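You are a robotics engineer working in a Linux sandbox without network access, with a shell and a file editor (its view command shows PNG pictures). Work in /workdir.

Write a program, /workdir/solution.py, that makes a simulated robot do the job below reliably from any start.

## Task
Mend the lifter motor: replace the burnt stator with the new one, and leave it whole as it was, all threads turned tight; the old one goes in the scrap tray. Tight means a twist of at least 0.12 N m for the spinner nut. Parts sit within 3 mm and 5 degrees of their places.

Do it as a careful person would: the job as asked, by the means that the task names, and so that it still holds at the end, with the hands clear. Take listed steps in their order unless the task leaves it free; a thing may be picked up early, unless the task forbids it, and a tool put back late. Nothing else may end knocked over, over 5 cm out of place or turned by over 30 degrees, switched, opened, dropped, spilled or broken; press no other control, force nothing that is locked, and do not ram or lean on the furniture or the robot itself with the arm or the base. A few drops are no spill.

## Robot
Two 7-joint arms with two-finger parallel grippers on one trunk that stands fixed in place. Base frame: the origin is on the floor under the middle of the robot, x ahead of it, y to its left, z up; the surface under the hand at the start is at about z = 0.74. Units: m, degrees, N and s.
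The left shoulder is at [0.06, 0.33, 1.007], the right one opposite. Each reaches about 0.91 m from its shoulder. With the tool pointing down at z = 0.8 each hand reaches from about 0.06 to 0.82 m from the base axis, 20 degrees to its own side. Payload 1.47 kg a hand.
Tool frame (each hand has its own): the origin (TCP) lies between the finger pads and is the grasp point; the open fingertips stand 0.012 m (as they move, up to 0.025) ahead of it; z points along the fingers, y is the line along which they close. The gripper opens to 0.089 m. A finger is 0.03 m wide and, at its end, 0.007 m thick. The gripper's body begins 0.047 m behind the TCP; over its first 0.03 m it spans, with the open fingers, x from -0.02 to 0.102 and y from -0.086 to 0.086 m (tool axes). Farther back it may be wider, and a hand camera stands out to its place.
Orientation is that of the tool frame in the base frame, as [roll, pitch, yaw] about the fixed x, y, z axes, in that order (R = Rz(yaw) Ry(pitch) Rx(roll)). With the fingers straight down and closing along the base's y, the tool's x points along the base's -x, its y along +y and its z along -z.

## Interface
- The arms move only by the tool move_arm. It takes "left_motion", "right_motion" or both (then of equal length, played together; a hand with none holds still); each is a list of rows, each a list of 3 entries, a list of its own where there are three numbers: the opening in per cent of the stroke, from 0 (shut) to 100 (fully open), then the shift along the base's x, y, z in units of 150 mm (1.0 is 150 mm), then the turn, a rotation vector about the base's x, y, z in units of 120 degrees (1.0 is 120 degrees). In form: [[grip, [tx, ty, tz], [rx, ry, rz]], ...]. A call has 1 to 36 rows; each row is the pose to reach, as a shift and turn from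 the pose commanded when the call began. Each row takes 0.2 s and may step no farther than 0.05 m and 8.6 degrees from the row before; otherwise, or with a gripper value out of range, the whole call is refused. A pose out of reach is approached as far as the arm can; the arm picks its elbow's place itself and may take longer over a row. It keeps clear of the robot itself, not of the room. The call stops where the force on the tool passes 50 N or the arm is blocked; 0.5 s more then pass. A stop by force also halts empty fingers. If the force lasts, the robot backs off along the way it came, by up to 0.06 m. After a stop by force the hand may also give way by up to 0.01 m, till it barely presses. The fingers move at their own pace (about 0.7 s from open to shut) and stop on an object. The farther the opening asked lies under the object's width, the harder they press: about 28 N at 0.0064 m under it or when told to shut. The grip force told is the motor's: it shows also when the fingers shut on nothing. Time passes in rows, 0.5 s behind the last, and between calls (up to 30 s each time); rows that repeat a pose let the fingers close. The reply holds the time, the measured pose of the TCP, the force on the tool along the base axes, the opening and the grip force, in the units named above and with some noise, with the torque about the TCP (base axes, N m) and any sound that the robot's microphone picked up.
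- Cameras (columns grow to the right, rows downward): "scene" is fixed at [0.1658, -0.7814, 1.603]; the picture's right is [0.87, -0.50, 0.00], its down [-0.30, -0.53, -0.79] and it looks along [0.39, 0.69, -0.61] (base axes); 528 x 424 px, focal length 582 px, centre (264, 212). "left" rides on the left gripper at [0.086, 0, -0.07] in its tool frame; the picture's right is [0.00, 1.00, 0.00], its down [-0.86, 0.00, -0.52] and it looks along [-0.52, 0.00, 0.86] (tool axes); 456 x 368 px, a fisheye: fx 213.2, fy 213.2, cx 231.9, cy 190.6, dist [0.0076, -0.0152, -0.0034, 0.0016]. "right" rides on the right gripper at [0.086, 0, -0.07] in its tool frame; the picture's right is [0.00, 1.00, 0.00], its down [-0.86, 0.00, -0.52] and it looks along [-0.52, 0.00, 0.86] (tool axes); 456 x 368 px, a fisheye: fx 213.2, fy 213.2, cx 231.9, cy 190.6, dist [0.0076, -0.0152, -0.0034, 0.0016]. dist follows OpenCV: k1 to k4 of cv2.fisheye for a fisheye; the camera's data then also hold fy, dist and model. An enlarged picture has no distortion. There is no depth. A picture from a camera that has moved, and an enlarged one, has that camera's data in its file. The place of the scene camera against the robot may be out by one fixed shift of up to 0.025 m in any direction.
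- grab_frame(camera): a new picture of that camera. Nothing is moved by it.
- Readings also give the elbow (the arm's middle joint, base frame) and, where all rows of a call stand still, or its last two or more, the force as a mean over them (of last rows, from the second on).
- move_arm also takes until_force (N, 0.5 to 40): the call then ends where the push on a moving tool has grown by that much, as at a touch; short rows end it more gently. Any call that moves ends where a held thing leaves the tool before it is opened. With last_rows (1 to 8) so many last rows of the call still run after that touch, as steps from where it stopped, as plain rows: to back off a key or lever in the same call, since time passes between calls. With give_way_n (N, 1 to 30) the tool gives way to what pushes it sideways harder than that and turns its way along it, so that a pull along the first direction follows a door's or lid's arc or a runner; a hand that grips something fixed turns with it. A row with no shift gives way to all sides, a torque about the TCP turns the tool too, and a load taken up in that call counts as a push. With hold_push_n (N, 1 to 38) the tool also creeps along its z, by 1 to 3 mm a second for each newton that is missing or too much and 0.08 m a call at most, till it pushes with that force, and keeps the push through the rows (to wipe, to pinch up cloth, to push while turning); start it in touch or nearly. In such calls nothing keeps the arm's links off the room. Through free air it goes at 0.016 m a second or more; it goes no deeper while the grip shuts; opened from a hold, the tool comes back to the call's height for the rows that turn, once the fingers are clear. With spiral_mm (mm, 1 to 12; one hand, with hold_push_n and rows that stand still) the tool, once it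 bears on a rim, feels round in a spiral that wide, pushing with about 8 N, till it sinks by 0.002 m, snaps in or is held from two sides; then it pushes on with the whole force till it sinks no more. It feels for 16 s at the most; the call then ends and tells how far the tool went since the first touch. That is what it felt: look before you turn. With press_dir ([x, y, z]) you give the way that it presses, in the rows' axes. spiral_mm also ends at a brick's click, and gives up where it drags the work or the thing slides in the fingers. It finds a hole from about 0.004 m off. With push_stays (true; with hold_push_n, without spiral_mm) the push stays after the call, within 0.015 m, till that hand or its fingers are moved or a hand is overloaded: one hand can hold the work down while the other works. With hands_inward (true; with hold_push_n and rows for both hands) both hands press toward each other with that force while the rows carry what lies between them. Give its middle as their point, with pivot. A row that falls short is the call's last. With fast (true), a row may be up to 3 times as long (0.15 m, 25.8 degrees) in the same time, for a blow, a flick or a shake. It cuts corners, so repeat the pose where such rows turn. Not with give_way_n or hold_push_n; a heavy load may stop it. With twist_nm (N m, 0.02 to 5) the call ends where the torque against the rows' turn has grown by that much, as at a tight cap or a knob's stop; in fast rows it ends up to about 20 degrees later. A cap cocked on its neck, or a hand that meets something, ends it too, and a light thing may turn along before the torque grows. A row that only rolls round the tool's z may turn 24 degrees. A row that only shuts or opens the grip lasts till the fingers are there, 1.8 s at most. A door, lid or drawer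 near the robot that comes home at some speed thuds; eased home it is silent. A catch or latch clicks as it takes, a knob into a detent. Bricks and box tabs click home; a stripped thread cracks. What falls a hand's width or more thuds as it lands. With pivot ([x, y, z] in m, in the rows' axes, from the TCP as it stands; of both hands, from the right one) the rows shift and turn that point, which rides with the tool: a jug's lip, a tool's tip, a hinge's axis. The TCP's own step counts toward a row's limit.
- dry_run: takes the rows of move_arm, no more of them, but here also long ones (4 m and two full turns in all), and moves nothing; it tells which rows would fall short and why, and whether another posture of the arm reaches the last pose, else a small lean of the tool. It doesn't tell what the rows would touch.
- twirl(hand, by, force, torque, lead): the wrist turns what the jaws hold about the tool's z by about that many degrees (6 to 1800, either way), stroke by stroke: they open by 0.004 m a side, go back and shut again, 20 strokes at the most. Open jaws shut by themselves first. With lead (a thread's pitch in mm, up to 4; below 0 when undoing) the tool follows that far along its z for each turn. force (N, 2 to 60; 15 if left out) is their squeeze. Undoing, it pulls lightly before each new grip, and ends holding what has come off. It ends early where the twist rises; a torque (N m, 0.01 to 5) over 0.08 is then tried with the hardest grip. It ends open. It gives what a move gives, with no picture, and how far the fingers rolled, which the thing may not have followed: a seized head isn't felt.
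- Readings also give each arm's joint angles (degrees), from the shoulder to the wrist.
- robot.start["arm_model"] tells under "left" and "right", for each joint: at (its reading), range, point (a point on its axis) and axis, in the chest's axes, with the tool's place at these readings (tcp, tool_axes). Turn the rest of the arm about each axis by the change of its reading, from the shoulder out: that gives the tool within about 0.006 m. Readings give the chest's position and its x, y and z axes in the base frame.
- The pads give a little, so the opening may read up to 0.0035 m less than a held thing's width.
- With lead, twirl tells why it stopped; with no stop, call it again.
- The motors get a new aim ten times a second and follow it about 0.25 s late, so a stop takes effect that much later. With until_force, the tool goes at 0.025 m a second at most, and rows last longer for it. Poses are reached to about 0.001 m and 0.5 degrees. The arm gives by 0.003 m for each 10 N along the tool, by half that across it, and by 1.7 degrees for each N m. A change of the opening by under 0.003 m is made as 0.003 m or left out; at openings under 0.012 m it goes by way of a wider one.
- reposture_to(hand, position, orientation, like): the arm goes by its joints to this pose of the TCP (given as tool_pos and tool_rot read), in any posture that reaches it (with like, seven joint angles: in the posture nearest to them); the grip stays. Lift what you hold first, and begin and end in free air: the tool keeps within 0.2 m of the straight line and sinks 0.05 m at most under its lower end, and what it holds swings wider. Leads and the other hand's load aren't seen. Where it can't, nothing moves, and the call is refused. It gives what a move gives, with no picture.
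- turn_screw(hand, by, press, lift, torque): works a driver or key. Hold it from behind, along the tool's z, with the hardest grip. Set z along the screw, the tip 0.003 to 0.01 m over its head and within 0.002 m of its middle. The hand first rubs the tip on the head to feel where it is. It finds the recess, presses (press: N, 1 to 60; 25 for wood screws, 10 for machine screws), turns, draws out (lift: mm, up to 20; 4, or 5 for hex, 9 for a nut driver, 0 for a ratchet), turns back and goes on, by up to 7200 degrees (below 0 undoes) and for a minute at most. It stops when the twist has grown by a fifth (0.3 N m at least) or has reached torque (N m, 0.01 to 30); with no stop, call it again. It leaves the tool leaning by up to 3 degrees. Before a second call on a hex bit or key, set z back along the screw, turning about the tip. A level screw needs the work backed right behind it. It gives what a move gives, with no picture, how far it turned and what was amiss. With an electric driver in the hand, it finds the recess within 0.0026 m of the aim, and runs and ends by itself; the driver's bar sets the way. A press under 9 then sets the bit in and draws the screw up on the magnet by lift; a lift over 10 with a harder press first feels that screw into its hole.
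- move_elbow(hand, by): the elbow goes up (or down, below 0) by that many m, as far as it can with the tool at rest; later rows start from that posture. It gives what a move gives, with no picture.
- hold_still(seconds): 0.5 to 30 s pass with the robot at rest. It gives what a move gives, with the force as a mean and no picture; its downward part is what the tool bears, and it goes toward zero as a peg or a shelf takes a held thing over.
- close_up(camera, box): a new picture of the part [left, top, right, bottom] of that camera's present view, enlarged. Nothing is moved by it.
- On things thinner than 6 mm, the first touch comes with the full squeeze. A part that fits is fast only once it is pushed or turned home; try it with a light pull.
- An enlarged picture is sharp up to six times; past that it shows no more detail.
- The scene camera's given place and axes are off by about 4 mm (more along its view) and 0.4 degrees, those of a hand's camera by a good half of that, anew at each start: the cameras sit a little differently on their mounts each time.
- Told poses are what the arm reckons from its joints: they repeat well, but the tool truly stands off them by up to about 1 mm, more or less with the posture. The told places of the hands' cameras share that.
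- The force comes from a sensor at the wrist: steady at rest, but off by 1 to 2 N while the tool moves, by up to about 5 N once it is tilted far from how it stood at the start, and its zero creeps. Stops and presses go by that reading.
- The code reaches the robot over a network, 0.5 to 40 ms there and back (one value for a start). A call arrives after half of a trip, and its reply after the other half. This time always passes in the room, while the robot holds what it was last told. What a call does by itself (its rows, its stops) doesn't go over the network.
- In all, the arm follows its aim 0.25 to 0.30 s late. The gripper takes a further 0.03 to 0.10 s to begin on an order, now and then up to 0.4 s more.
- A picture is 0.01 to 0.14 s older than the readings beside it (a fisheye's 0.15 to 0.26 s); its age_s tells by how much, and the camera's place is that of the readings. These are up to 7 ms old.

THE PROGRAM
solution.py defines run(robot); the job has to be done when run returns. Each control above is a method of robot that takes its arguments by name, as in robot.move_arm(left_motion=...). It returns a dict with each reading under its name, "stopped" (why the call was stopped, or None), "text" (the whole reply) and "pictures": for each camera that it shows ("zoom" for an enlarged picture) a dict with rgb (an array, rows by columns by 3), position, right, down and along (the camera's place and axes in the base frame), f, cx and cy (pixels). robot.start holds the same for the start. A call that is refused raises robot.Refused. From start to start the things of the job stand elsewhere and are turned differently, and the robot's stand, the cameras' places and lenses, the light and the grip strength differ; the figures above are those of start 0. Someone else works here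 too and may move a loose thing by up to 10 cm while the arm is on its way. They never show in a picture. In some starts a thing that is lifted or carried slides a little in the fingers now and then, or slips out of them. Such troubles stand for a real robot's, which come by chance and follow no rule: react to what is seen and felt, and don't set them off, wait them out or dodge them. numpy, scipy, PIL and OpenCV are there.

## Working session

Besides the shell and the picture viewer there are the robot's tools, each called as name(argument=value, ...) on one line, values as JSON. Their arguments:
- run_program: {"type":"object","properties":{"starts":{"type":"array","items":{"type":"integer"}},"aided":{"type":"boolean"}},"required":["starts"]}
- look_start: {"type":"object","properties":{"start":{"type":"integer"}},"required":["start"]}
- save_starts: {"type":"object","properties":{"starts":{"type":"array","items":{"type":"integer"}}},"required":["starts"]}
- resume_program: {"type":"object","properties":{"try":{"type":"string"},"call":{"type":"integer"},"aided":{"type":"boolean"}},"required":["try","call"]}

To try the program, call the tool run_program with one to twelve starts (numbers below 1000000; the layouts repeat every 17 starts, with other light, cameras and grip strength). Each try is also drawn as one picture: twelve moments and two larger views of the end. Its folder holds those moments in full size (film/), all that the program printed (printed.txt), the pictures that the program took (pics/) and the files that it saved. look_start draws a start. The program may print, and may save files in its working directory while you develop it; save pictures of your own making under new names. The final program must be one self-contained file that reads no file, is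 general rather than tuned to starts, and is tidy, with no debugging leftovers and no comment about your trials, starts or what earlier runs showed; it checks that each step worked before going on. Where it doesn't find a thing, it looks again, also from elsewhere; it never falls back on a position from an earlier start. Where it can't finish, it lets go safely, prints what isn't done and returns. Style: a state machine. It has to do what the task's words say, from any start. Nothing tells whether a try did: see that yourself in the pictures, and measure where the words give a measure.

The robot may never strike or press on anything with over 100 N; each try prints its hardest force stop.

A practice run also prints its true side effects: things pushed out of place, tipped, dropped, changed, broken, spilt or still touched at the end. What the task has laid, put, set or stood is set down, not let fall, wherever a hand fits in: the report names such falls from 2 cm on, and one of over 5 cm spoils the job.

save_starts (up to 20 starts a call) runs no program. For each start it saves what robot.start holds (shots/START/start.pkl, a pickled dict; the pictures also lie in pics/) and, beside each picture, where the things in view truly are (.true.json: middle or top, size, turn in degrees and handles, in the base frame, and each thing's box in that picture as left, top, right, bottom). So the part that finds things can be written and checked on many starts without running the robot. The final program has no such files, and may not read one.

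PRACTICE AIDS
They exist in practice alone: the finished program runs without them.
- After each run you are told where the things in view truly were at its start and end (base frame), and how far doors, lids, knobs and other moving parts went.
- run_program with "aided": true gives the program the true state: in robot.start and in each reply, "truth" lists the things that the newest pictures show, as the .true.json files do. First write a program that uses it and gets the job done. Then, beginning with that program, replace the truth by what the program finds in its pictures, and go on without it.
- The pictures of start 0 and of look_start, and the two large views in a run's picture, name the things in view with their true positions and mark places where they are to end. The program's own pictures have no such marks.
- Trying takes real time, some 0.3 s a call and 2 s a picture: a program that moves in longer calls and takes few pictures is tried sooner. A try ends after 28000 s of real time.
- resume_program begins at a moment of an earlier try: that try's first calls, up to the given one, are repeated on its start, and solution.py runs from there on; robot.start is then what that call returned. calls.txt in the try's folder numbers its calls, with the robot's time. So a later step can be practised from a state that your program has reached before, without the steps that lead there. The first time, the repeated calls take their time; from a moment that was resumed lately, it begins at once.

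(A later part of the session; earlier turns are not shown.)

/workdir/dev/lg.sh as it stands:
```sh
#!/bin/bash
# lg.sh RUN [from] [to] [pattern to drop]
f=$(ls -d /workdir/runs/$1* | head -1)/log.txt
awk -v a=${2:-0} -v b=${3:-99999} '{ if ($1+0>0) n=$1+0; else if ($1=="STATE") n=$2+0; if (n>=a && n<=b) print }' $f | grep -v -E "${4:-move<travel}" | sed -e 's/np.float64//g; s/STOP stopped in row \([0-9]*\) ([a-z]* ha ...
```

```bash
cd /workdir && n=$(grep -m1 "STATE.*DRAG" runs/027_start115/log.txt | cut -d' ' -f2); W=200 dev/lg.sh 027_start115 $((n-12)) $((n+45)) "move<travel<(hover|travel|approach)" | head -70
```

```text
 255 move<fit<_EXPERIMENT L 5 [0.691, 0.0788, 0.869] [179.9, 0.4, 44.9] J7 69.8 E1.16 F [-0.5, -0.19, 0.35] g 0.0524 
 256 SEAT bell True mounted 0.87 rise 1.3 yaw 0.0 true [0.782, 0.828]
 state 256 REVIEW bell t 608.4
STATE 258 SNAP bell t 612.1
 260 FIT measure_motor bell 0.87 [0.6912 0.0796 0.7818] tilt 0.1 yaw -0.1 moved [0.2 0.2 1.8] err [ 0.2 0.6 -0.2] tt 0 yaw -90.0
 261 move<snap<_EXPERIMENT L 4 [0.6906, 0.0796, 0.8596] [179.7, 0.3, -21.6] J7 5.1 E1.16 F [-0.38, -0.38, 0.4] g 0.0228 
 262 feel<snap<_EXPERIMENT L 22 [0.6915, 0.0799, 0.8252] [179.7, 0.3, -21.6] J7 5.3 E1.15 F [-0.6, 0.0, 1.6] g 0.0228 {'uf': 4} TOUCH17
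 263 press<snap<_EXPERIMENT L 8 [0.6922, 0.0795, 0.8236] [179.9, 0.0, -21.5] J7 5.5 E1.15 F [-9.06, 3.93, 20.38] g 0.0236 {'hold_push_n': 26} ['heard: snap']
 264 press<snap<_EXPERIMENT L 8 [0.6913, 0.0796, 0.8243] [179.7, 0.3, -21.6] J7 5.3 E1.15 F [-1.28, 0.39, 5.39] g 0.0228 {'hold_push_n': 1} 
 state 264 REVIEW propeller t 624.0
 PLAN propeller None
STATE 267 DRAG propeller t 627.7
 269 FIT <genexpr> propeller 0.92 [0.6262 0.199 0.7545] tilt 0.7 yaw 90.4 moved [-0.1 0.4 6.2] err [ 1.2 -0.1 0.5] tt 0 yaw -88.0
 271 move<drag<_EXPERIMENT L 4 [0.6265, 0.1989, 0.8709] [-179.8, 0.2, -15.2] J7 2.5 E1.24 F [-0.4, -0.26, 0.34] g 0.0 
 272 feel<drag<_EXPERIMENT L 21 [0.6266, 0.199, 0.8265] [-179.8, 0.2, -15.2] J7 3.1 E1.23 F [-0.4, -0.29, 0.43] g 0.0 {'uf': 3} 
 273 feel<drag<_EXPERIMENT L 21 [0.6271, 0.1988, 0.7883] [-179.9, 0.2, -15.2] J7 3.7 E1.22 F [-0.5, -0.2, 1.0] g 0.0 {'uf': 3} TOUCH17
 274 drag<_EXPERIMENT<_run_code L 4 [0.6274, 0.1987, 0.7881] [-179.9, 0.1, -15.2] J7 3.7 E1.22 F [-1.46, 0.06, 3.73] g 0.0 
 275 feel<drag<_EXPERIMENT L 17 [0.647, 0.1981, 0.7886] [-179.9, 0.2, -15.2] J7 3.1 E1.21 F [-2.44, -0.9, 6.04] g 0.0 {'uf': 12} 
 276 move<drag<_EXPERIMENT L 6 [0.6467, 0.1989, 0.8705] [-179.8, 0.2, -15.2] J7 1.9 E1.23 F [-0.51, -0.3, 0.66] g 0.0 
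 state 276 REVIEW propeller t 648.0
 280 SEAT propeller False not 0.32 rise -1.8 yaw 89.1 true [0.754, 0.764]
 284 FIT <genexpr> propeller 0.98 [0.6263 0.1983 0.7488] tilt 3.6 yaw 91.1 moved [-0.3 0.8 -6. ] err [ 0.4 -0.4 -5.2] tt 0 yaw -88.0
 284 FIT <genexpr> propeller 0.97 [0.6263 0.1983 0.7488] tilt 3.8 yaw 91.4 moved [-0.3 -0.8 -6.2] err [ 0.4 -0.4 -5.2] tt 0 yaw -88.0
 284 FIT <genexpr> propeller 0.87 [0.6274 0.2008 0.7519] tilt 13.5 yaw 88.9 moved [ 0.7 0.3 -3.8] err [ 0.9 0.8 -2.3] tt 0 yaw -88.0
 FOUND propeller [0.6266 0.1988 0.748 ] tilt 0 0.74/0.97*/0.98 was None err [ 0.6 -0.2 -6. ] tt 0
 PLAN propeller None
STATE 285 DRAG propeller t 656.5
 287 FIT <genexpr> propeller 0.87 [0.6264 0.1991 0.754 ] tilt 0.8 yaw 90.4 moved [-0.2 0.3 6. ] err [0.5 0.1 0. ] tt 0 yaw -88.0
 289 feel<drag<_EXPERIMENT L 21 [0.627, 0.1991, 0.826] [180.0, -0.1, -15.0] J7 3.0 E1.23 F [-0.47, -0.38, 0.48] g 0.0 {'uf': 3} 
 290 feel<drag<_EXPERIMENT L 21 [0.6271, 0.1989, 0.7885] [180.0, -0.1, -15.1] J7 3.6 E1.22 F [-0.9, -0.4, 1.1] g 0.0 {'uf': 3} TOUCH18
 291 drag<_EXPERIMENT<_run_code L 4 [0.6271, 0.1989, 0.7885] [180.0, -0.1, -15.1] J7 3.6 E1.22 F [-2.12, 0.02, 4.15] g 0.0 
 292 feel<drag<_EXPERIMENT L 17 [0.6484, 0.1985, 0.7894] [180.0, -0.2, -15.0] J7 3.0 E1.21 F [-1.74, -0.62, 6.58] g 0.0 {'uf': 12} 
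 293 move<drag<_EXPERIMENT L 6 [0.6462, 0.199, 0.8677] [180.0, -0.1, -15.0] J7 2.0 E1.23 F [-0.65, -0.16, 0.58] g 0.0 
 state 293 REVIEW propeller t 675.0
 298 SEAT propeller False not 0.31 rise -2.0 yaw 89.1 true [0.754, 0.764]
 302 FIT <genexpr> propeller 0.99 [0.6252 0.1983 0.7486] tilt 3.6 yaw 91.0 moved [-1. 0. -6.2] err [ 0.4 -0.4 -5.4] tt 0 yaw -88.0
 302 FIT <genexpr> propeller 0.96 [0.6274 0.1978 0.7497] tilt 13.4 yaw 91.2 moved [ 1.3 -2. -5.3] err [ 1.4 -0.7 -4.4] tt 0 yaw -88.0
 302 FIT <genexpr> propeller 0.82 [0.626 0.196 0.7558] tilt 17.8 yaw 90.7 moved [-0.2 -5.2 0.1] err [ 0.6 -1.5 1.6] tt 0 yaw -88.0
 FOUND propeller [0.6256 0.1988 0.7478] tilt 0 0.69/0.96*/0.99 was None err [ 0.6 -0.2 -6.2] tt 0
 PLAN propeller None
STATE 303 DRAG propeller t 684.8
 305 FIT <genexpr> propeller 0.91 [0.6255 0.1991 0.7543] tilt 0.8 yaw 90.0 moved [-0. 0.3 6.5] err [0.6 0.1 0.3] tt 0 yaw -88.0
 307 move<drag<_EXPERIMENT L 4 [0.6259, 0.1985, 0.8712] [-179.8, 0.1, -15.1] J7 2.6 E1.24 F [-0.57, -0.27, 0.29] g 0.0 
 308 feel<drag<_EXPERIMENT L 21 [0.626, 0.1991, 0.8263] [-179.8, 0.0, -15.1] J7 3.2 E1.23 F [-0.7, -0.25, 0.51] g 0.0 {'uf': 3} 
 309 feel<drag<_EXPERIMENT L 21 [0.6262, 0.1988, 0.7881] [-179.8, 0.1, -15.1] J7 3.8 E1.22 F [-0.7, 0.0, 1.1] g 0.0 {'uf': 3} TOUCH17
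 310 drag<_EXPERIMENT<_run_code L 4 [0.6263, 0.1988, 0.788] [-179.8, 0.0, -15.1] J7 3.8 E1.22 F [-1.86, 0.23, 3.8] g 0.0 
 311 feel<drag<_EXPERIMENT L 17 [0.6463, 0.1988, 0.788] [-179.8, 0.1, -15.1] J7 3.2 E1.21 F [-2.37, -0.64, 5.68] g 0.0 {'uf': 12} 
 312 move<drag<_EXPERIMENT L 6 [0.646, 0.1992, 0.8703] [-179.8, 0.1, -15.1] J7 2.1 E1.23 F [-0.73, -0.22, 0.5] g 0.0 
 state 312 REVIEW propeller t 705.2
```

```bash
cd /workdir && for s in 113 116; do echo == $s; n=$(grep "DROP" runs/027_start$s/log.txt | tail -1 | awk '{print $2}'); W=200 dev/lg.sh 027_start$s $((n-1)) $((n+40)) "move<travel<(hover|travel|approach)" | head -42; done
```

```text
== 113
 354 move<lift<lift L 6 [0.6621, 0.0712, 0.8707] [180.0, 0.1, -0.3] J7 42.4 E1.15 F [0.55, -0.14, 0.11] g 0.0181 
 DROP 355 propeller at [0.609 0.1862 0.8702]
 356 grip<drop<travel L 4 [0.609, 0.1862, 0.8702] [180.0, 0.1, -0.3] J7 37.9 E1.22 F [0.62, -0.12, -0.2] g 0.0219 
 357 grip<drop<travel L 4 [0.609, 0.1862, 0.8702] [180.0, 0.1, -0.3] J7 37.9 E1.22 F [0.6, -0.11, -0.19] g 0.0 
PRINT Setback while trying to fit the propeller: the propeller slipped out of the fingers.
 358 move<recover<_EXPERIMENT L 4 [0.609, 0.1862, 0.8702] [180.0, 0.1, -0.3] J7 37.9 E1.22 F [0.61, -0.12, -0.2] g 0.0 
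 state 358 REVIEW propeller t 1483.1
 362 SEAT propeller False not 0.17 rise 0.6 yaw 88.6 true [0.748, 0.791]
 366 FIT <genexpr> propeller 0.19 [0.593 0.2068 0.7535] tilt 0.6 yaw 13.1 moved [18.8 5.3 -1.2] err [-15. -4.2 -10.5] tt 163 yaw 15.0
 366 FIT <genexpr> propeller 0.23 [0.5935 0.2101 0.7533] tilt 27.9 yaw 12.9 moved [19.3 7.1 -1.6] err [-14.6 -3.3 -11.3] tt 163 yaw 15.0
 366 FIT <genexpr> propeller 0.23 [0.5906 0.2104 0.7555] tilt 35.9 yaw 11.8 moved [16.4 6. -0.1] err [-15.8 -3.1 -9.4] tt 163 yaw 15.0
 368 FIT <genexpr> propeller 0.20 [0.6899 0.2249 0.7555] tilt 1.8 yaw 7.9 moved [15.1 -8.2 0.8] err [81.8 13.9 -8.5] tt 163 yaw 15.0
 368 FIT <genexpr> propeller 0.15 [0.6756 0.2341 0.7509] tilt 24.9 yaw 9.3 moved [ 0.8 -0.5 -4. ] err [ 66.9 21.2 -13.6] tt 163 yaw 15.0
 368 FIT <genexpr> propeller 0.23 [0.6938 0.2346 0.7557] tilt 44.5 yaw 7.8 moved [19. -1.5 0. ] err [85.8 20. -9.8] tt 163 yaw 15.0
 370 FIT <genexpr> propeller 0.10 [0.4666 0.4069 0.7405] tilt 0.6 yaw 136.3 moved [12.2 11.4 -0.2] err [-141.5 196. -23.5] tt 163 yaw 15.0
 370 FIT <genexpr> propeller 0.12 [0.4586 0.4134 0.7395] tilt 24.8 yaw 136.3 moved [ 4.2 16.4 -1.4] err [-151.2 203.5 -24.9] tt 163 yaw 15.0
 370 FIT <genexpr> propeller 0.14 [0.4603 0.4146 0.7426] tilt 33.5 yaw 135.8 moved [ 5.9 16.1 1. ] err [-150. 205. -22.2] tt 163 yaw 15.0
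 374 FIT <genexpr> propeller 0.92 [0.6087 0.2097 0.7571] tilt 2.2 yaw 19.8 moved [-3.8 -7.9 2.4] err [ 0.7 -1.5 -6.9] tt 163 yaw 15.0
 374 FIT <genexpr> propeller 0.93 [0.6091 0.2121 0.7634] tilt 15.4 yaw 19.3 moved [-3.4 -7. 8.5] err [ 0.8 -0.2 -0.7] tt 163 yaw 15.0
 374 FIT <genexpr> propeller 0.92 [0.6091 0.2121 0.7633] tilt 15.7 yaw 18.9 moved [-3.4 -8.4 7.6] err [ 0.8 -0.2 -0.9] tt 163 yaw 15.0
 FOUND propeller [0.6088 0.2092 0.7547] tilt 0 0.88*/0.63/0.93 was None err [ 0.8 -1.8 -9.3] tt 163
 PLAN propeller None
STATE 375 DRAG propeller t 1501.5
 377 FIT <genexpr> propeller 0.64 [0.6078 0.212 0.763 ] tilt 15.3 yaw 16.3 moved [-1. 2.8 8.3] err [-0.4 -0.3 -1.1] tt 163 yaw 15.0
 379 move<drag<_EXPERIMENT L 4 [0.6085, 0.2117, 0.8706] [-180.0, 0.1, 30.2] J7 20.3 E1.23 F [0.74, -0.15, -0.25] g 0.0 
 380 feel<drag<_EXPERIMENT L 20 [0.6075, 0.2121, 0.8288] [-180.0, 0.1, 30.2] J7 17.9 E1.21 F [0.66, -0.15, -0.12] g 0.0 {'uf': 3} 
 381 feel<drag<_EXPERIMENT L 19 [0.6077, 0.2121, 0.8002] [-180.0, 0.1, 30.2] J7 16.7 E1.20 F [0.4, 0.1, 0.5] g 0.0 {'uf': 3} TOUCH14
 382 drag<_EXPERIMENT<_run_code L 4 [0.6078, 0.2123, 0.7999] [-180.0, 0.0, 30.2] J7 16.7 E1.20 F [-0.15, 0.27, 2.96] g 0.0 
 383 feel<drag<_EXPERIMENT L 24 [0.5995, 0.2415, 0.7983] [-180.0, 0.1, 30.2] J7 13.5 E1.21 F [0.74, -0.13, -0.3] g 0.0 {'uf': 12} 
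 384 feel<drag<_EXPERIMENT L 23 [0.5918, 0.2697, 0.7984] [-180.0, 0.1, 30.2] J7 10.5 E1.22 F [0.68, -0.08, -0.22] g 0.0 {'uf': 12} 
 385 move<drag<_EXPERIMENT L 5 [0.5918, 0.2702, 0.8703] [-180.0, 0.1, 30.2] J7 14.5 E1.24 F [0.55, 0.15, 0.0] g 0.0 
 state 385 REVIEW propeller t 1527.6
 389 SEAT propeller False not 0.20 rise 2.3 yaw 88.6 true [0.748, 0.79]
 393 FIT <genexpr> propeller 0.84 [0.6057 0.2154 0.7532] tilt 3.7 yaw 22.5 moved [-4.8 -1.9 -1.4] err [ 0.8 -2.4 -10.8] tt 158 yaw 20.0
 393 FIT <genexpr> propeller 0.95 [0.6057 0.2193 0.7628] tilt 20.5 yaw 24.5 moved [-4.9 0.6 7.9] err [ 0.7 -0.4 -1.5] tt 158 yaw 20.0
 393 FIT <genexpr> propeller 0.95 [0.6057 0.2193 0.7631] tilt 20.8 yaw 26.6 moved [-4.8 -0.8 7.4] err [ 0.7 -0.4 -1.3] tt 158 yaw 20.0
 FOUND propeller [0.6057 0.2193 0.7628] tilt 21 0.79/0.62/0.95* was None err [ 0.6 -0.4 -1.5] tt 158
 PLAN propeller None
STATE 394 DRAG propeller t 1537.4
== 116
 335 move<lift<lift L 6 [0.6301, 0.0985, 0.8692] [179.8, -0.2, -14.6] J7 4.8 E1.22 F [0.16, 0.22, -0.5] g 0.02 
 DROP 336 spinner nut at [0.6496 0.1287 0.8689]
 337 grip<drop<travel L 4 [0.6496, 0.1287, 0.8689] [179.8, -0.2, -14.6] J7 1.3 E1.22 F [0.32, 0.31, -0.79] g 0.024 
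 338 grip<drop<travel L 4 [0.6496, 0.1287, 0.8689] [179.8, -0.2, -14.6] J7 1.3 E1.22 F [0.33, 0.34, -0.76] g 0.0 
PRINT Setback while trying to fit the spinner nut: the spinner nut slipped out of the fingers.
 state 338 REVIEW spinner nut t 711.3
 342 SEAT spinner nut False not 0.22 rise -2.8 yaw 105.0 true [0.754, 0.779]
 346 FIT <genexpr> spinner nut 1.00 [0.65 0.128 0.7543] tilt 1.3 yaw -180.0 moved [-1.3 -0.5 1.2] err [ 1.1 -0.8 0.8] tt 0 yaw -4.0
 346 FIT <genexpr> spinner nut 1.00 [0.6512 0.1282 0.7543] tilt 5.5 yaw 179.8 moved [-0.2 -4.1 0.6] err [ 1. -0.8 0.8] tt 0 yaw -4.0
 346 FIT <genexpr> spinner nut 0.88 [0.6518 0.1238 0.7567] tilt 23.4 yaw -179.7 moved [ 0.5 -12. 1.2] err [ 0.9 -0.7 2.2] tt 0 yaw -4.0
 346 FIT <genexpr> spinner nut 0.58 [0.6492 0.138 0.7638] tilt 94.3 yaw -173.9 moved [-2.2 -2.9 -1.8] err [ 1.5 -3.4 -3.2] tt 0 yaw -4.0
 FOUND spinner nut [0.6501 0.1282 0.7532] tilt 0 1.00*/1.00/1.00 was None err [ 1.1 -0.8 -0.3] tt 0
STATE 346 FIT spinner nut t 719.9
 PLAN spinner nut (19.7, 'left', 'head', 0, 'lean', 0, 'off', 0, 'turn', 60.0)
 348 FIT <genexpr> spinner nut 0.86 [0.6501 0.1288 0.7541] tilt 0.9 yaw 180.0 moved [-0. 0.6 0.9] err [ 1.3 -0.3 0.6] tt 0 yaw -4.0
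 349 move<reach<take L 4 [0.6501, 0.1285, 0.8695] [179.9, -0.1, -0.2] J7 13.8 E1.22 F [0.29, 0.19, -0.79] g 0.0296 
 350 feel<lower<reach L 18 [0.6492, 0.1286, 0.8115] [179.9, -0.1, -0.2] J7 13.3 E1.20 F [0.4, 0.14, -0.59] g 0.0296 {'uf': 6} 
 351 FIT <genexpr> spinner nut 0.34 [0.6481 0.1283 0.7526] tilt 1.3 yaw 180.0 moved [-1.6 -0.4 -0.6] err [-0.6 -0.8 -0.9] tt 0 yaw -4.0
PRINT Setback while trying to fit the spinner nut: the spinner nut is no longer where it was.
 352 move<recover<_EXPERIMENT L 5 [0.6494, 0.1285, 0.8691] [179.9, -0.1, -0.2] J7 14.0 E1.22 F [0.25, 0.1, -0.63] g 0.0296 
 state 352 REVIEW spinner nut t 729.9
 356 SEAT spinner nut False not 0.18 rise 6.9 yaw 105.0 true [0.754, 0.779]
 360 FIT <genexpr> spinner nut 1.00 [0.6503 0.1279 0.7543] tilt 0.9 yaw 135.0 moved [-0.8 -1.2 1.2] err [ 1.2 -0.9 0.8] tt 0 yaw -4.0
 360 FIT <genexpr> spinner nut 1.00 [0.6513 0.128 0.7544] tilt 5.5 yaw 134.8 moved [ 0.2 -5. 0.6] err [ 1.1 -0.9 0.8] tt 0 yaw -4.0
 360 FIT <genexpr> spinner nut 0.83 [0.6538 0.1252 0.7565] tilt 22.9 yaw 134.1 moved [ 2.7 -11.2 0.9] err [ 1. -0.8 2. ] tt 0 yaw -4.0
 360 FIT <genexpr> spinner nut 0.54 [0.6539 0.1192 0.7631] tilt 90.6 yaw 136.9 moved [ 2.8 -22.4 -2.5] err [ 0.2 1.8 -3.1] tt 0 yaw -4.0
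 FOUND spinner nut [0.6502 0.128 0.7532] tilt 0 1.00*/1.00/1.00 was None err [ 1.2 -1. -0.3] tt 0
STATE 360 FIT spinner nut t 738.5
 PLAN spinner nut (18.5, 'left', 'head', 0, 'lean', 0, 'off', 0, 'turn', 15.0)
 362 FIT <genexpr> spinner nut 0.87 [0.6502 0.1286 0.7542] tilt 0.8 yaw 135.0 moved [-0. 0.6 1. ] err [ 1.4 -0.4 0.7] tt 0 yaw -4.0
 363 move<reach<take L 4 [0.6502, 0.1285, 0.8691] [-180.0, -0.3, 0.0] J7 12.6 E1.21 F [0.26, 0.15, -0.6] g 0.03 
 364 feel<lower<reach L 18 [0.6498, 0.1284, 0.8119] [-180.0, -0.3, 0.0] J7 11.9 E1.20 F [0.23, 0.24, -0.73] g 0.03 {'uf': 6} 
 365 FIT <genexpr> spinner nut 0.34 [0.6482 0.1285 0.7528] tilt 1.8 yaw 135.0 moved [-1.6 -0.1 -0.4] err [-0.4 -0.6 -0.7] tt 0 yaw -4.0
PRINT Setback while trying to fit the spinner nut: the spinner nut is no longer where it was.
 366 move<recover<_EXPERIMENT L 5 [0.6502, 0.1286, 0.8693] [-180.0, -0.3, 0.0] J7 12.9 E1.22 F [0.16, 0.24, -0.41] g 0.03 
 state 366 REVIEW spinner nut t 748.5
 370 SEAT spinner nut False not 0.23 rise -2.8 yaw 105.0 true [0.754, 0.779]
 374 FIT <genexpr> spinner nut 1.00 [0.6503 0.128 0.7542] tilt 0.2 yaw 90.0 moved [-0.3 0.2 1.1] err [ 1.3 -1. 0.7] tt 0 yaw -4.0
 374 FIT <genexpr> spinner nut 1.00 [0.6514 0.1281 0.7543] tilt 5.7 yaw 89.9 moved [ 0.8 -3.6 0.6] err [ 1.2 -1. 0.7] tt 0 yaw -4.0
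 374 FIT <genexpr> spinner nut 0.83 [0.6541 0.125 0.7565] tilt 24.1 yaw 89.0 moved [ 3.5 -10.2 1. ] err [ 1.1 -0.9 1.9] tt 0 yaw -4.0
 374 FIT <genexpr> spinner nut 0.50 [0.6469 0.1374 0.7644] tilt 91.5 yaw 90.2 moved [-3.7 -2.9 -1.2] err [ 2.2 -3.4 -1.9] tt 0 yaw -4.0
 FOUND spinner nut [0.6503 0.128 0.7532] tilt 0 1.00*/1.00/1.00 was None err [ 1.3 -1. -0.3] tt 0
```

```bash
cd /workdir && W=260 dev/lg.sh 027_start113 56 150 "move<|FIT|feel<reach" | head -50; grep -E "FOUND|DROP" runs/027_start11[1-6]/log.txt | cut -d: -f2- | grep -A1 DROP | grep -v "^--" | cut -c1-150
```

```text
 DROP 56 spinner nut at [0.6398 0.1815 0.8926]
 57 grip<drop<lift L 4 [0.6398, 0.1815, 0.8926] [-179.7, 0.1, 164.9] J7 168.6 E1.23 F [0.08, -0.18, -0.3] g 0.0235 
 58 grip<drop<lift L 4 [0.6398, 0.1815, 0.8926] [-179.7, 0.1, 164.9] J7 168.6 E1.23 F [0.06, -0.17, -0.29] g 0.0 
PRINT Setback while trying to unscrew the spinner nut: the spinner nut slipped out of the fingers.
 state 58 REVIEW washer t 224.8
 63 SEAT spinner nut True mounted 0.85 rise 6.4 yaw -0.0 true [0.825, 0.85]
 FOUND spinner nut [0.6394 0.1809 0.8256] tilt 0 0.41/0.38/0.75* was None err [-0.6 -0.1 0.1] tt 0
STATE 63 UNSCREW spinner nut t 234.5
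 PLAN spinner nut (0.1, 'left', 'head', -15, 'lean', 0, 'off', 0, 'turn', 0.0)
 67 SEAT spinner nut True mounted 0.91 rise 6.5 yaw -0.0 true [0.825, 0.85]
 69 twirl<unscrew<_EXPERIMENT L 0 [0.6392, 0.1819, 0.8582] [-180.0, 0.0, 163.4] J7 163.2 E1.22 F [0.08, -0.26, -0.24] g 0.03 {'by': -900, 'force': 30, 'lead': -1.0} ['fingers rolled: -900.0', 'strokes: 7']
 PLAN spinner nut (0.1, 'left', 'head', -15, 'lean', 0, 'off', 0, 'turn', 0.0)
 74 SEAT spinner nut True mounted 0.95 rise 6.0 yaw -0.0 true [0.825, 0.85]
 77 twirl<unscrew<_EXPERIMENT L 0 [0.6393, 0.1809, 0.8564] [-179.8, -0.3, 163.6] J7 166.3 E1.22 F [0.26, 0.02, -0.25] g 0.03 {'by': -900, 'force': 30, 'lead': -1.0} ['fingers rolled: -900.0', 'strokes: 7']
 PLAN spinner nut (0.1, 'left', 'head', -15, 'lean', 0, 'off', 0, 'turn', 0.0)
 82 SEAT spinner nut True mounted 0.94 rise 6.4 yaw -0.0 true [0.825, 0.85]
 84 twirl<unscrew<_EXPERIMENT L 0 [0.6406, 0.1813, 0.8563] [-179.6, 0.6, 163.8] J7 166.9 E1.23 F [0.41, -0.22, -0.27] g 0.03 {'by': -900, 'force': 30, 'lead': -1.0} ['fingers rolled: -900.0', 'strokes: 7']
 PLAN spinner nut (0.0, 'left', 'head', -15, 'lean', 0, 'off', 0, 'turn', 0.0)
 89 SEAT spinner nut True mounted 0.91 rise 6.4 yaw -0.0 true [0.825, 0.85]
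 92 twirl<unscrew<_EXPERIMENT L 0 [0.639, 0.1822, 0.856] [179.9, 0.0, 163.9] J7 167.6 E1.23 F [0.48, -0.24, -0.45] g 0.03 {'by': -900, 'force': 30, 'lead': -1.0} ['fingers rolled: -900.0', 'strokes: 7']
 PLAN spinner nut (0.1, 'left', 'head', -15, 'lean', 0, 'off', 0, 'turn', 0.0)
 97 SEAT spinner nut True mounted 0.91 rise 6.2 yaw -0.0 true [0.825, 0.85]
 99 twirl<unscrew<_EXPERIMENT L 0 [0.6393, 0.1822, 0.8567] [-179.4, -0.1, 163.6] J7 166.7 E1.23 F [0.99, -0.22, -0.36] g 0.0308 {'by': -900, 'force': 30, 'lead': -1.0} ['fingers rolled: -900.0', 'strokes: 7']
 PLAN spinner nut (0.1, 'left', 'head', -15, 'lean', 0, 'off', 0, 'turn', 0.0)
 104 SEAT spinner nut True mounted 0.93 rise 6.3 yaw -0.0 true [0.825, 0.85]
 106 twirl<unscrew<_EXPERIMENT L 0 [0.6391, 0.1819, 0.8582] [-180.0, -0.5, 163.9] J7 167.6 E1.22 F [0.97, -0.1, -0.47] g 0.0308 {'by': -900, 'force': 30, 'lead': -1.0} ['fingers rolled: -900.0', 'strokes: 7']
PRINT Setback while trying to unscrew the spinner nut: it does not come off its thread.
 state 107 REVIEW spinner nut t 752.7
STATE 110 UNSCREW spinner nut t 760.2
 PLAN spinner nut (0.1, 'left', 'head', -15, 'lean', 0, 'off', 0, 'turn', 0.0)
 113 SEAT spinner nut True mounted 0.92 rise 6.3 yaw -0.0 true [0.825, 0.85]
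 115 twirl<unscrew<_EXPERIMENT L 0 [0.6399, 0.1809, 0.8571] [179.9, 0.4, 163.3] J7 163.3 E1.22 F [0.95, -0.24, -0.56] g 0.03 {'by': -900, 'force': 30, 'lead': -1.0} ['fingers rolled: -900.0', 'strokes: 7']
 PLAN spinner nut (0.1, 'left', 'head', -15, 'lean', 0, 'off', 0, 'turn', 0.0)
 120 SEAT spinner nut True mounted 0.93 rise 6.1 yaw -0.0 true [0.825, 0.85]
 123 twirl<unscrew<_EXPERIMENT L 0 [0.6397, 0.1817, 0.8577] [-179.8, 0.2, 163.4] J7 166.0 E1.22 F [0.87, -0.31, -0.78] g 0.0308 {'by': -900, 'force': 30, 'lead': -1.0} ['fingers rolled: -900.0', 'strokes: 7']
 PLAN spinner nut (0.1, 'left', 'head', -15, 'lean', 0, 'off', 0, 'turn', 0.0)
 128 SEAT spinner nut True mounted 0.92 rise 6.2 yaw -0.0 true [0.825, 0.85]
 131 twirl<unscrew<_EXPERIMENT L 0 [0.6403, 0.1819, 0.8575] [-179.4, -0.1, 163.3] J7 166.3 E1.22 F [0.77, -0.26, -0.31] g 0.0308 {'by': -900, 'force': 30, 'lead': -1.0} ['fingers rolled: -900.0', 'strokes: 7']
 PLAN spinner nut (0.1, 'left', 'head', -15, 'lean', 0, 'off', 0, 'turn', 0.0)
 136 SEAT spinner nut True mounted 0.93 rise 6.1 yaw -0.0 true [0.825, 0.85]
 139 twirl<unscrew<_EXPERIMENT L 0 [0.6397, 0.1821, 0.8593] [180.0, 0.3, 165.3] J7 168.3 E1.22 F [1.0, -0.4, -0.6] g 0.02 {'by': -900, 'force': 30, 'lead': -1.0} STOP it has come off its thread and is still held ['fingers rolled: -361.0', 'strokes: 6']
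 140 grip<unscrew<_EXPERIMENT L 4 [0.6397, 0.1821, 0.8591] [180.0, 0.3, 165.3] J7 168.3 E1.22 F [0.97, -0.31, -0.6] g 0.02 
 141 feel<lift<lift L 6 [0.6395, 0.1823, 0.8668] [180.0, 0.3, 165.3] J7 168.6 E1.23 F [0.95, -0.27, -0.63] g 0.02 {'uf': 8} 
 144 feel<lower<set_down L 20 [0.58, 0.1021, 0.8038] [179.9, -0.1, 90.4] J7 107.8 E1.23 F [1.14, -0.49, -0.52] g 0.02 {'uf': 6} 
 HOLD spinner nut True 0.79*/0.79 0.79*/0.76 shift [ 0.1 -0.2 -0. ] turn 0.0 err [-0.1 0.3 0.3] tt 0
 146 feel<set_down<park L 25 [0.5808, 0.1015, 0.7822] [179.9, -0.1, 90.4] J7 107.3 E1.22 F [0.7, -0.3, 0.1] g 0.02 {'uf': 3} TOUCH18
 147 grip<release<set_down L 4 [0.5808, 0.1015, 0.7822] [179.9, -0.1, 90.4] J7 107.3 E1.22 F [0.82, -0.21, -0.17] g 0.03 
 state 148 REVIEW washer t 1090.9
STATE 150 LIFT_OFF washer t 1095.5
 PLAN washer (10.4, 'left', 'head', -15, 'lean', 0, 'off', 0, 'turn', 0.0)
  DROP 86 propeller at [0.6406 0.0003 0.87  ]
  FOUND propeller [0.6748 0.0049 0.7574] tilt 20 0.74/0.71/0.83* was None err [ 0.5 -1.4  3.1] tt 180
  DROP 131 burnt stator at [0.6412 0.0806 0.8433]
  FOUND burnt stator [0.6404 0.0807 0.7775] tilt 0 0.91*/0.92 0.91*/0.92 was None err [-0.6  0.7 -0.5] tt 0
  DROP 110 bell at [0.6818 0.0765 0.8694]
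  FOUND bell [0.6891 0.0805 0.7804] tilt 0 0.74*/0.75 0.74*/0.75 was None err [-1.9  0.5 -1.6] tt 0
  DROP 153 burnt stator at [0.6883 0.0809 0.8426]
  FOUND burnt stator [0.6909 0.0793 0.7768] tilt 0 0.82*/0.83 0.82*/0.68 was None err [-0.1 -0.7 -1.2] tt 0
  DROP 186 new stator at [ 0.6595 -0.0188  0.843 ]
  FOUND new stator [ 0.6616 -0.0188  0.7522] tilt 0 0.95*/0.96/0.96 was None err [-0.4  1.2 -1.8] tt 0
  DROP 260 propeller at [0.6496 0.1113 0.8693]
  FOUND propeller [0.6502 0.111  0.7474] tilt 0 0.64/1.00*/1.00 was None err [ 0.2 -1.  -6.6] tt 0
  DROP 56 spinner nut at [0.6398 0.1815 0.8926]
  FOUND spinner nut [0.6394 0.1809 0.8256] tilt 0 0.41/0.38/0.75* was None err [-0.6 -0.1  0.1] tt 0
  DROP 195 bell at [0.6338 0.175  0.8694]
  FOUND bell [0.6398 0.1808 0.78  ] tilt 0 0.73*/0.78 0.73*/0.78 was None err [-1.2 -0.2 -2. ] tt 0
  DROP 239 burnt stator at [0.6389 0.1788 0.843 ]
  FOUND burnt stator [0.6404 0.1804 0.7768] tilt 0 0.84*/0.83 0.84*/0.87 was None err [ 0.4 -0.6 -1.2] tt 0
  DROP 274 new stator at [0.7148 0.1648 0.8432]
  FOUND new stator [0.7157 0.1643 0.7528] tilt 0 0.94*/0.96/0.96 was None err [ 0.7  0.3 -1.2] tt 0
  DROP 355 propeller at [0.609  0.1862 0.8702]
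  FOUND propeller [0.6088 0.2092 0.7547] tilt 0 0.88*/0.63/0.93 was None err [ 0.8 -1.8 -9.3] tt 163
  DROP 58 spinner nut at [0.6136 0.1085 0.8681]
  FOUND spinner nut [0.5557 0.06   0.7524] tilt 0 1.00*/1.00/1.00 was None err [-0.3 -1.  -1.1] tt 0
  DROP 76 washer at [0.591  0.0063 0.8679]
  FOUND washer [0.5915 0.0055 0.752 ] tilt 0 1.00*/1.00/1.00 was None err [ 0.5 -0.5 -2. ] tt 0
  DROP 94 propeller at [0.6392 0.1298 0.8696]
  FOUND propeller [0.6394 0.1297 0.8022] tilt 0 1.00*/1.00/1.00 was None err [ 0.4 -0.3 -0.8] tt 0
  DROP 132 bell at [0.6337 0.123  0.87  ]
  FOUND bell [0.6396 0.129  0.7805] tilt 0 0.81*/0.76 0.81*/0.81 was None err [-0.4 -1.  -1.5] tt 0
  DROP 176 burnt stator at [0.6392 0.1276 0.8434]
  FOUND burnt stator [0.6409 0.1293 0.7779] tilt 0 0.87*/0.87 0.87*/0.89 was None err [-0.1  0.3 -0.1] tt 0
  DROP 230 new stator at [0.7364 0.0856 0.8429]
  FOUND new stator [0.7388 0.0841 0.7531] tilt 0 0.90*/0.94/0.95 was None err [-0.2 -0.9 -0.9] tt 0
  DROP 73 washer at [0.6898 0.0802 0.8691]
  FOUND washer [0.69   0.0803 0.8121] tilt 0 0.64*/0.65 0.64*/0.66 was None err [ 0.   0.3 -0.9] tt 0
  DROP 124 bell at [0.6832 0.0756 0.8696]
  FOUND propeller [0.6262 0.1986 0.7483] tilt 0 0.87/0.94*/0.96 was [ 24. -58.   5.] err [ 1.2 -0.4 -5.7] tt 0
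  DROP 171 burnt stator at [0.6866 0.0825 0.8426]
  FOUND burnt stator [0.6909 0.0797 0.7774] tilt 0 0.86*/0.88 0.86*/0.71 was None err [ 0.9 -0.3 -0.6] tt 0
  DROP 205 new stator at [ 0.683  -0.151   0.8431]
  FOUND new stator [ 0.6814 -0.1406  0.7474] tilt 29 0.27/0.40/0.96* was None err [ 0.4 -1.  -1.5] tt 29
  DROP 126 burnt stator at [0.6891 0.1797 0.8439]
  FOUND burnt stator [0.6912 0.1792 0.7766] tilt 0 0.83*/0.85 0.83*/0.76 was None err [ 0.2 -0.8 -1.4] tt 0
  DROP 158 new stator at [0.7755 0.2053 0.8437]
  FOUND new stator [0.7782 0.2051 0.7532] tilt 0 0.96*/0.95/0.96 was None err [ 1.2  0.1 -0.8] tt 0
  DROP 199 bell at [0.6798 0.1197 0.8423]
  FOUND bell [0.7639 0.1311 0.7532] tilt 0 1.00*/1.00/1.00 was None err [ 0.9 -0.9 -0.8] tt 0
  DROP 252 propeller at [0.5896 0.0687 0.8707]
  FOUND propeller [0.5903 0.0686 0.7502] tilt 0 0.84/0.99*/0.99 was None err [ 1.3 -0.4 -3.8] tt 0
  DROP 296 washer at [0.6206 0.3192 0.8702]
  FOUND washer [0.6212 0.3191 0.7543] tilt 0 1.00*/1.00/1.00 was None err [1.2 0.1 0.3] tt 0
  DROP 336 spinner nut at [0.6496 0.1287 0.8689]
  FOUND spinner nut [0.6501 0.1282 0.7532] tilt 0 1.00*/1.00/1.00 was None err [ 1.1 -0.8 -0.3] tt 0
```

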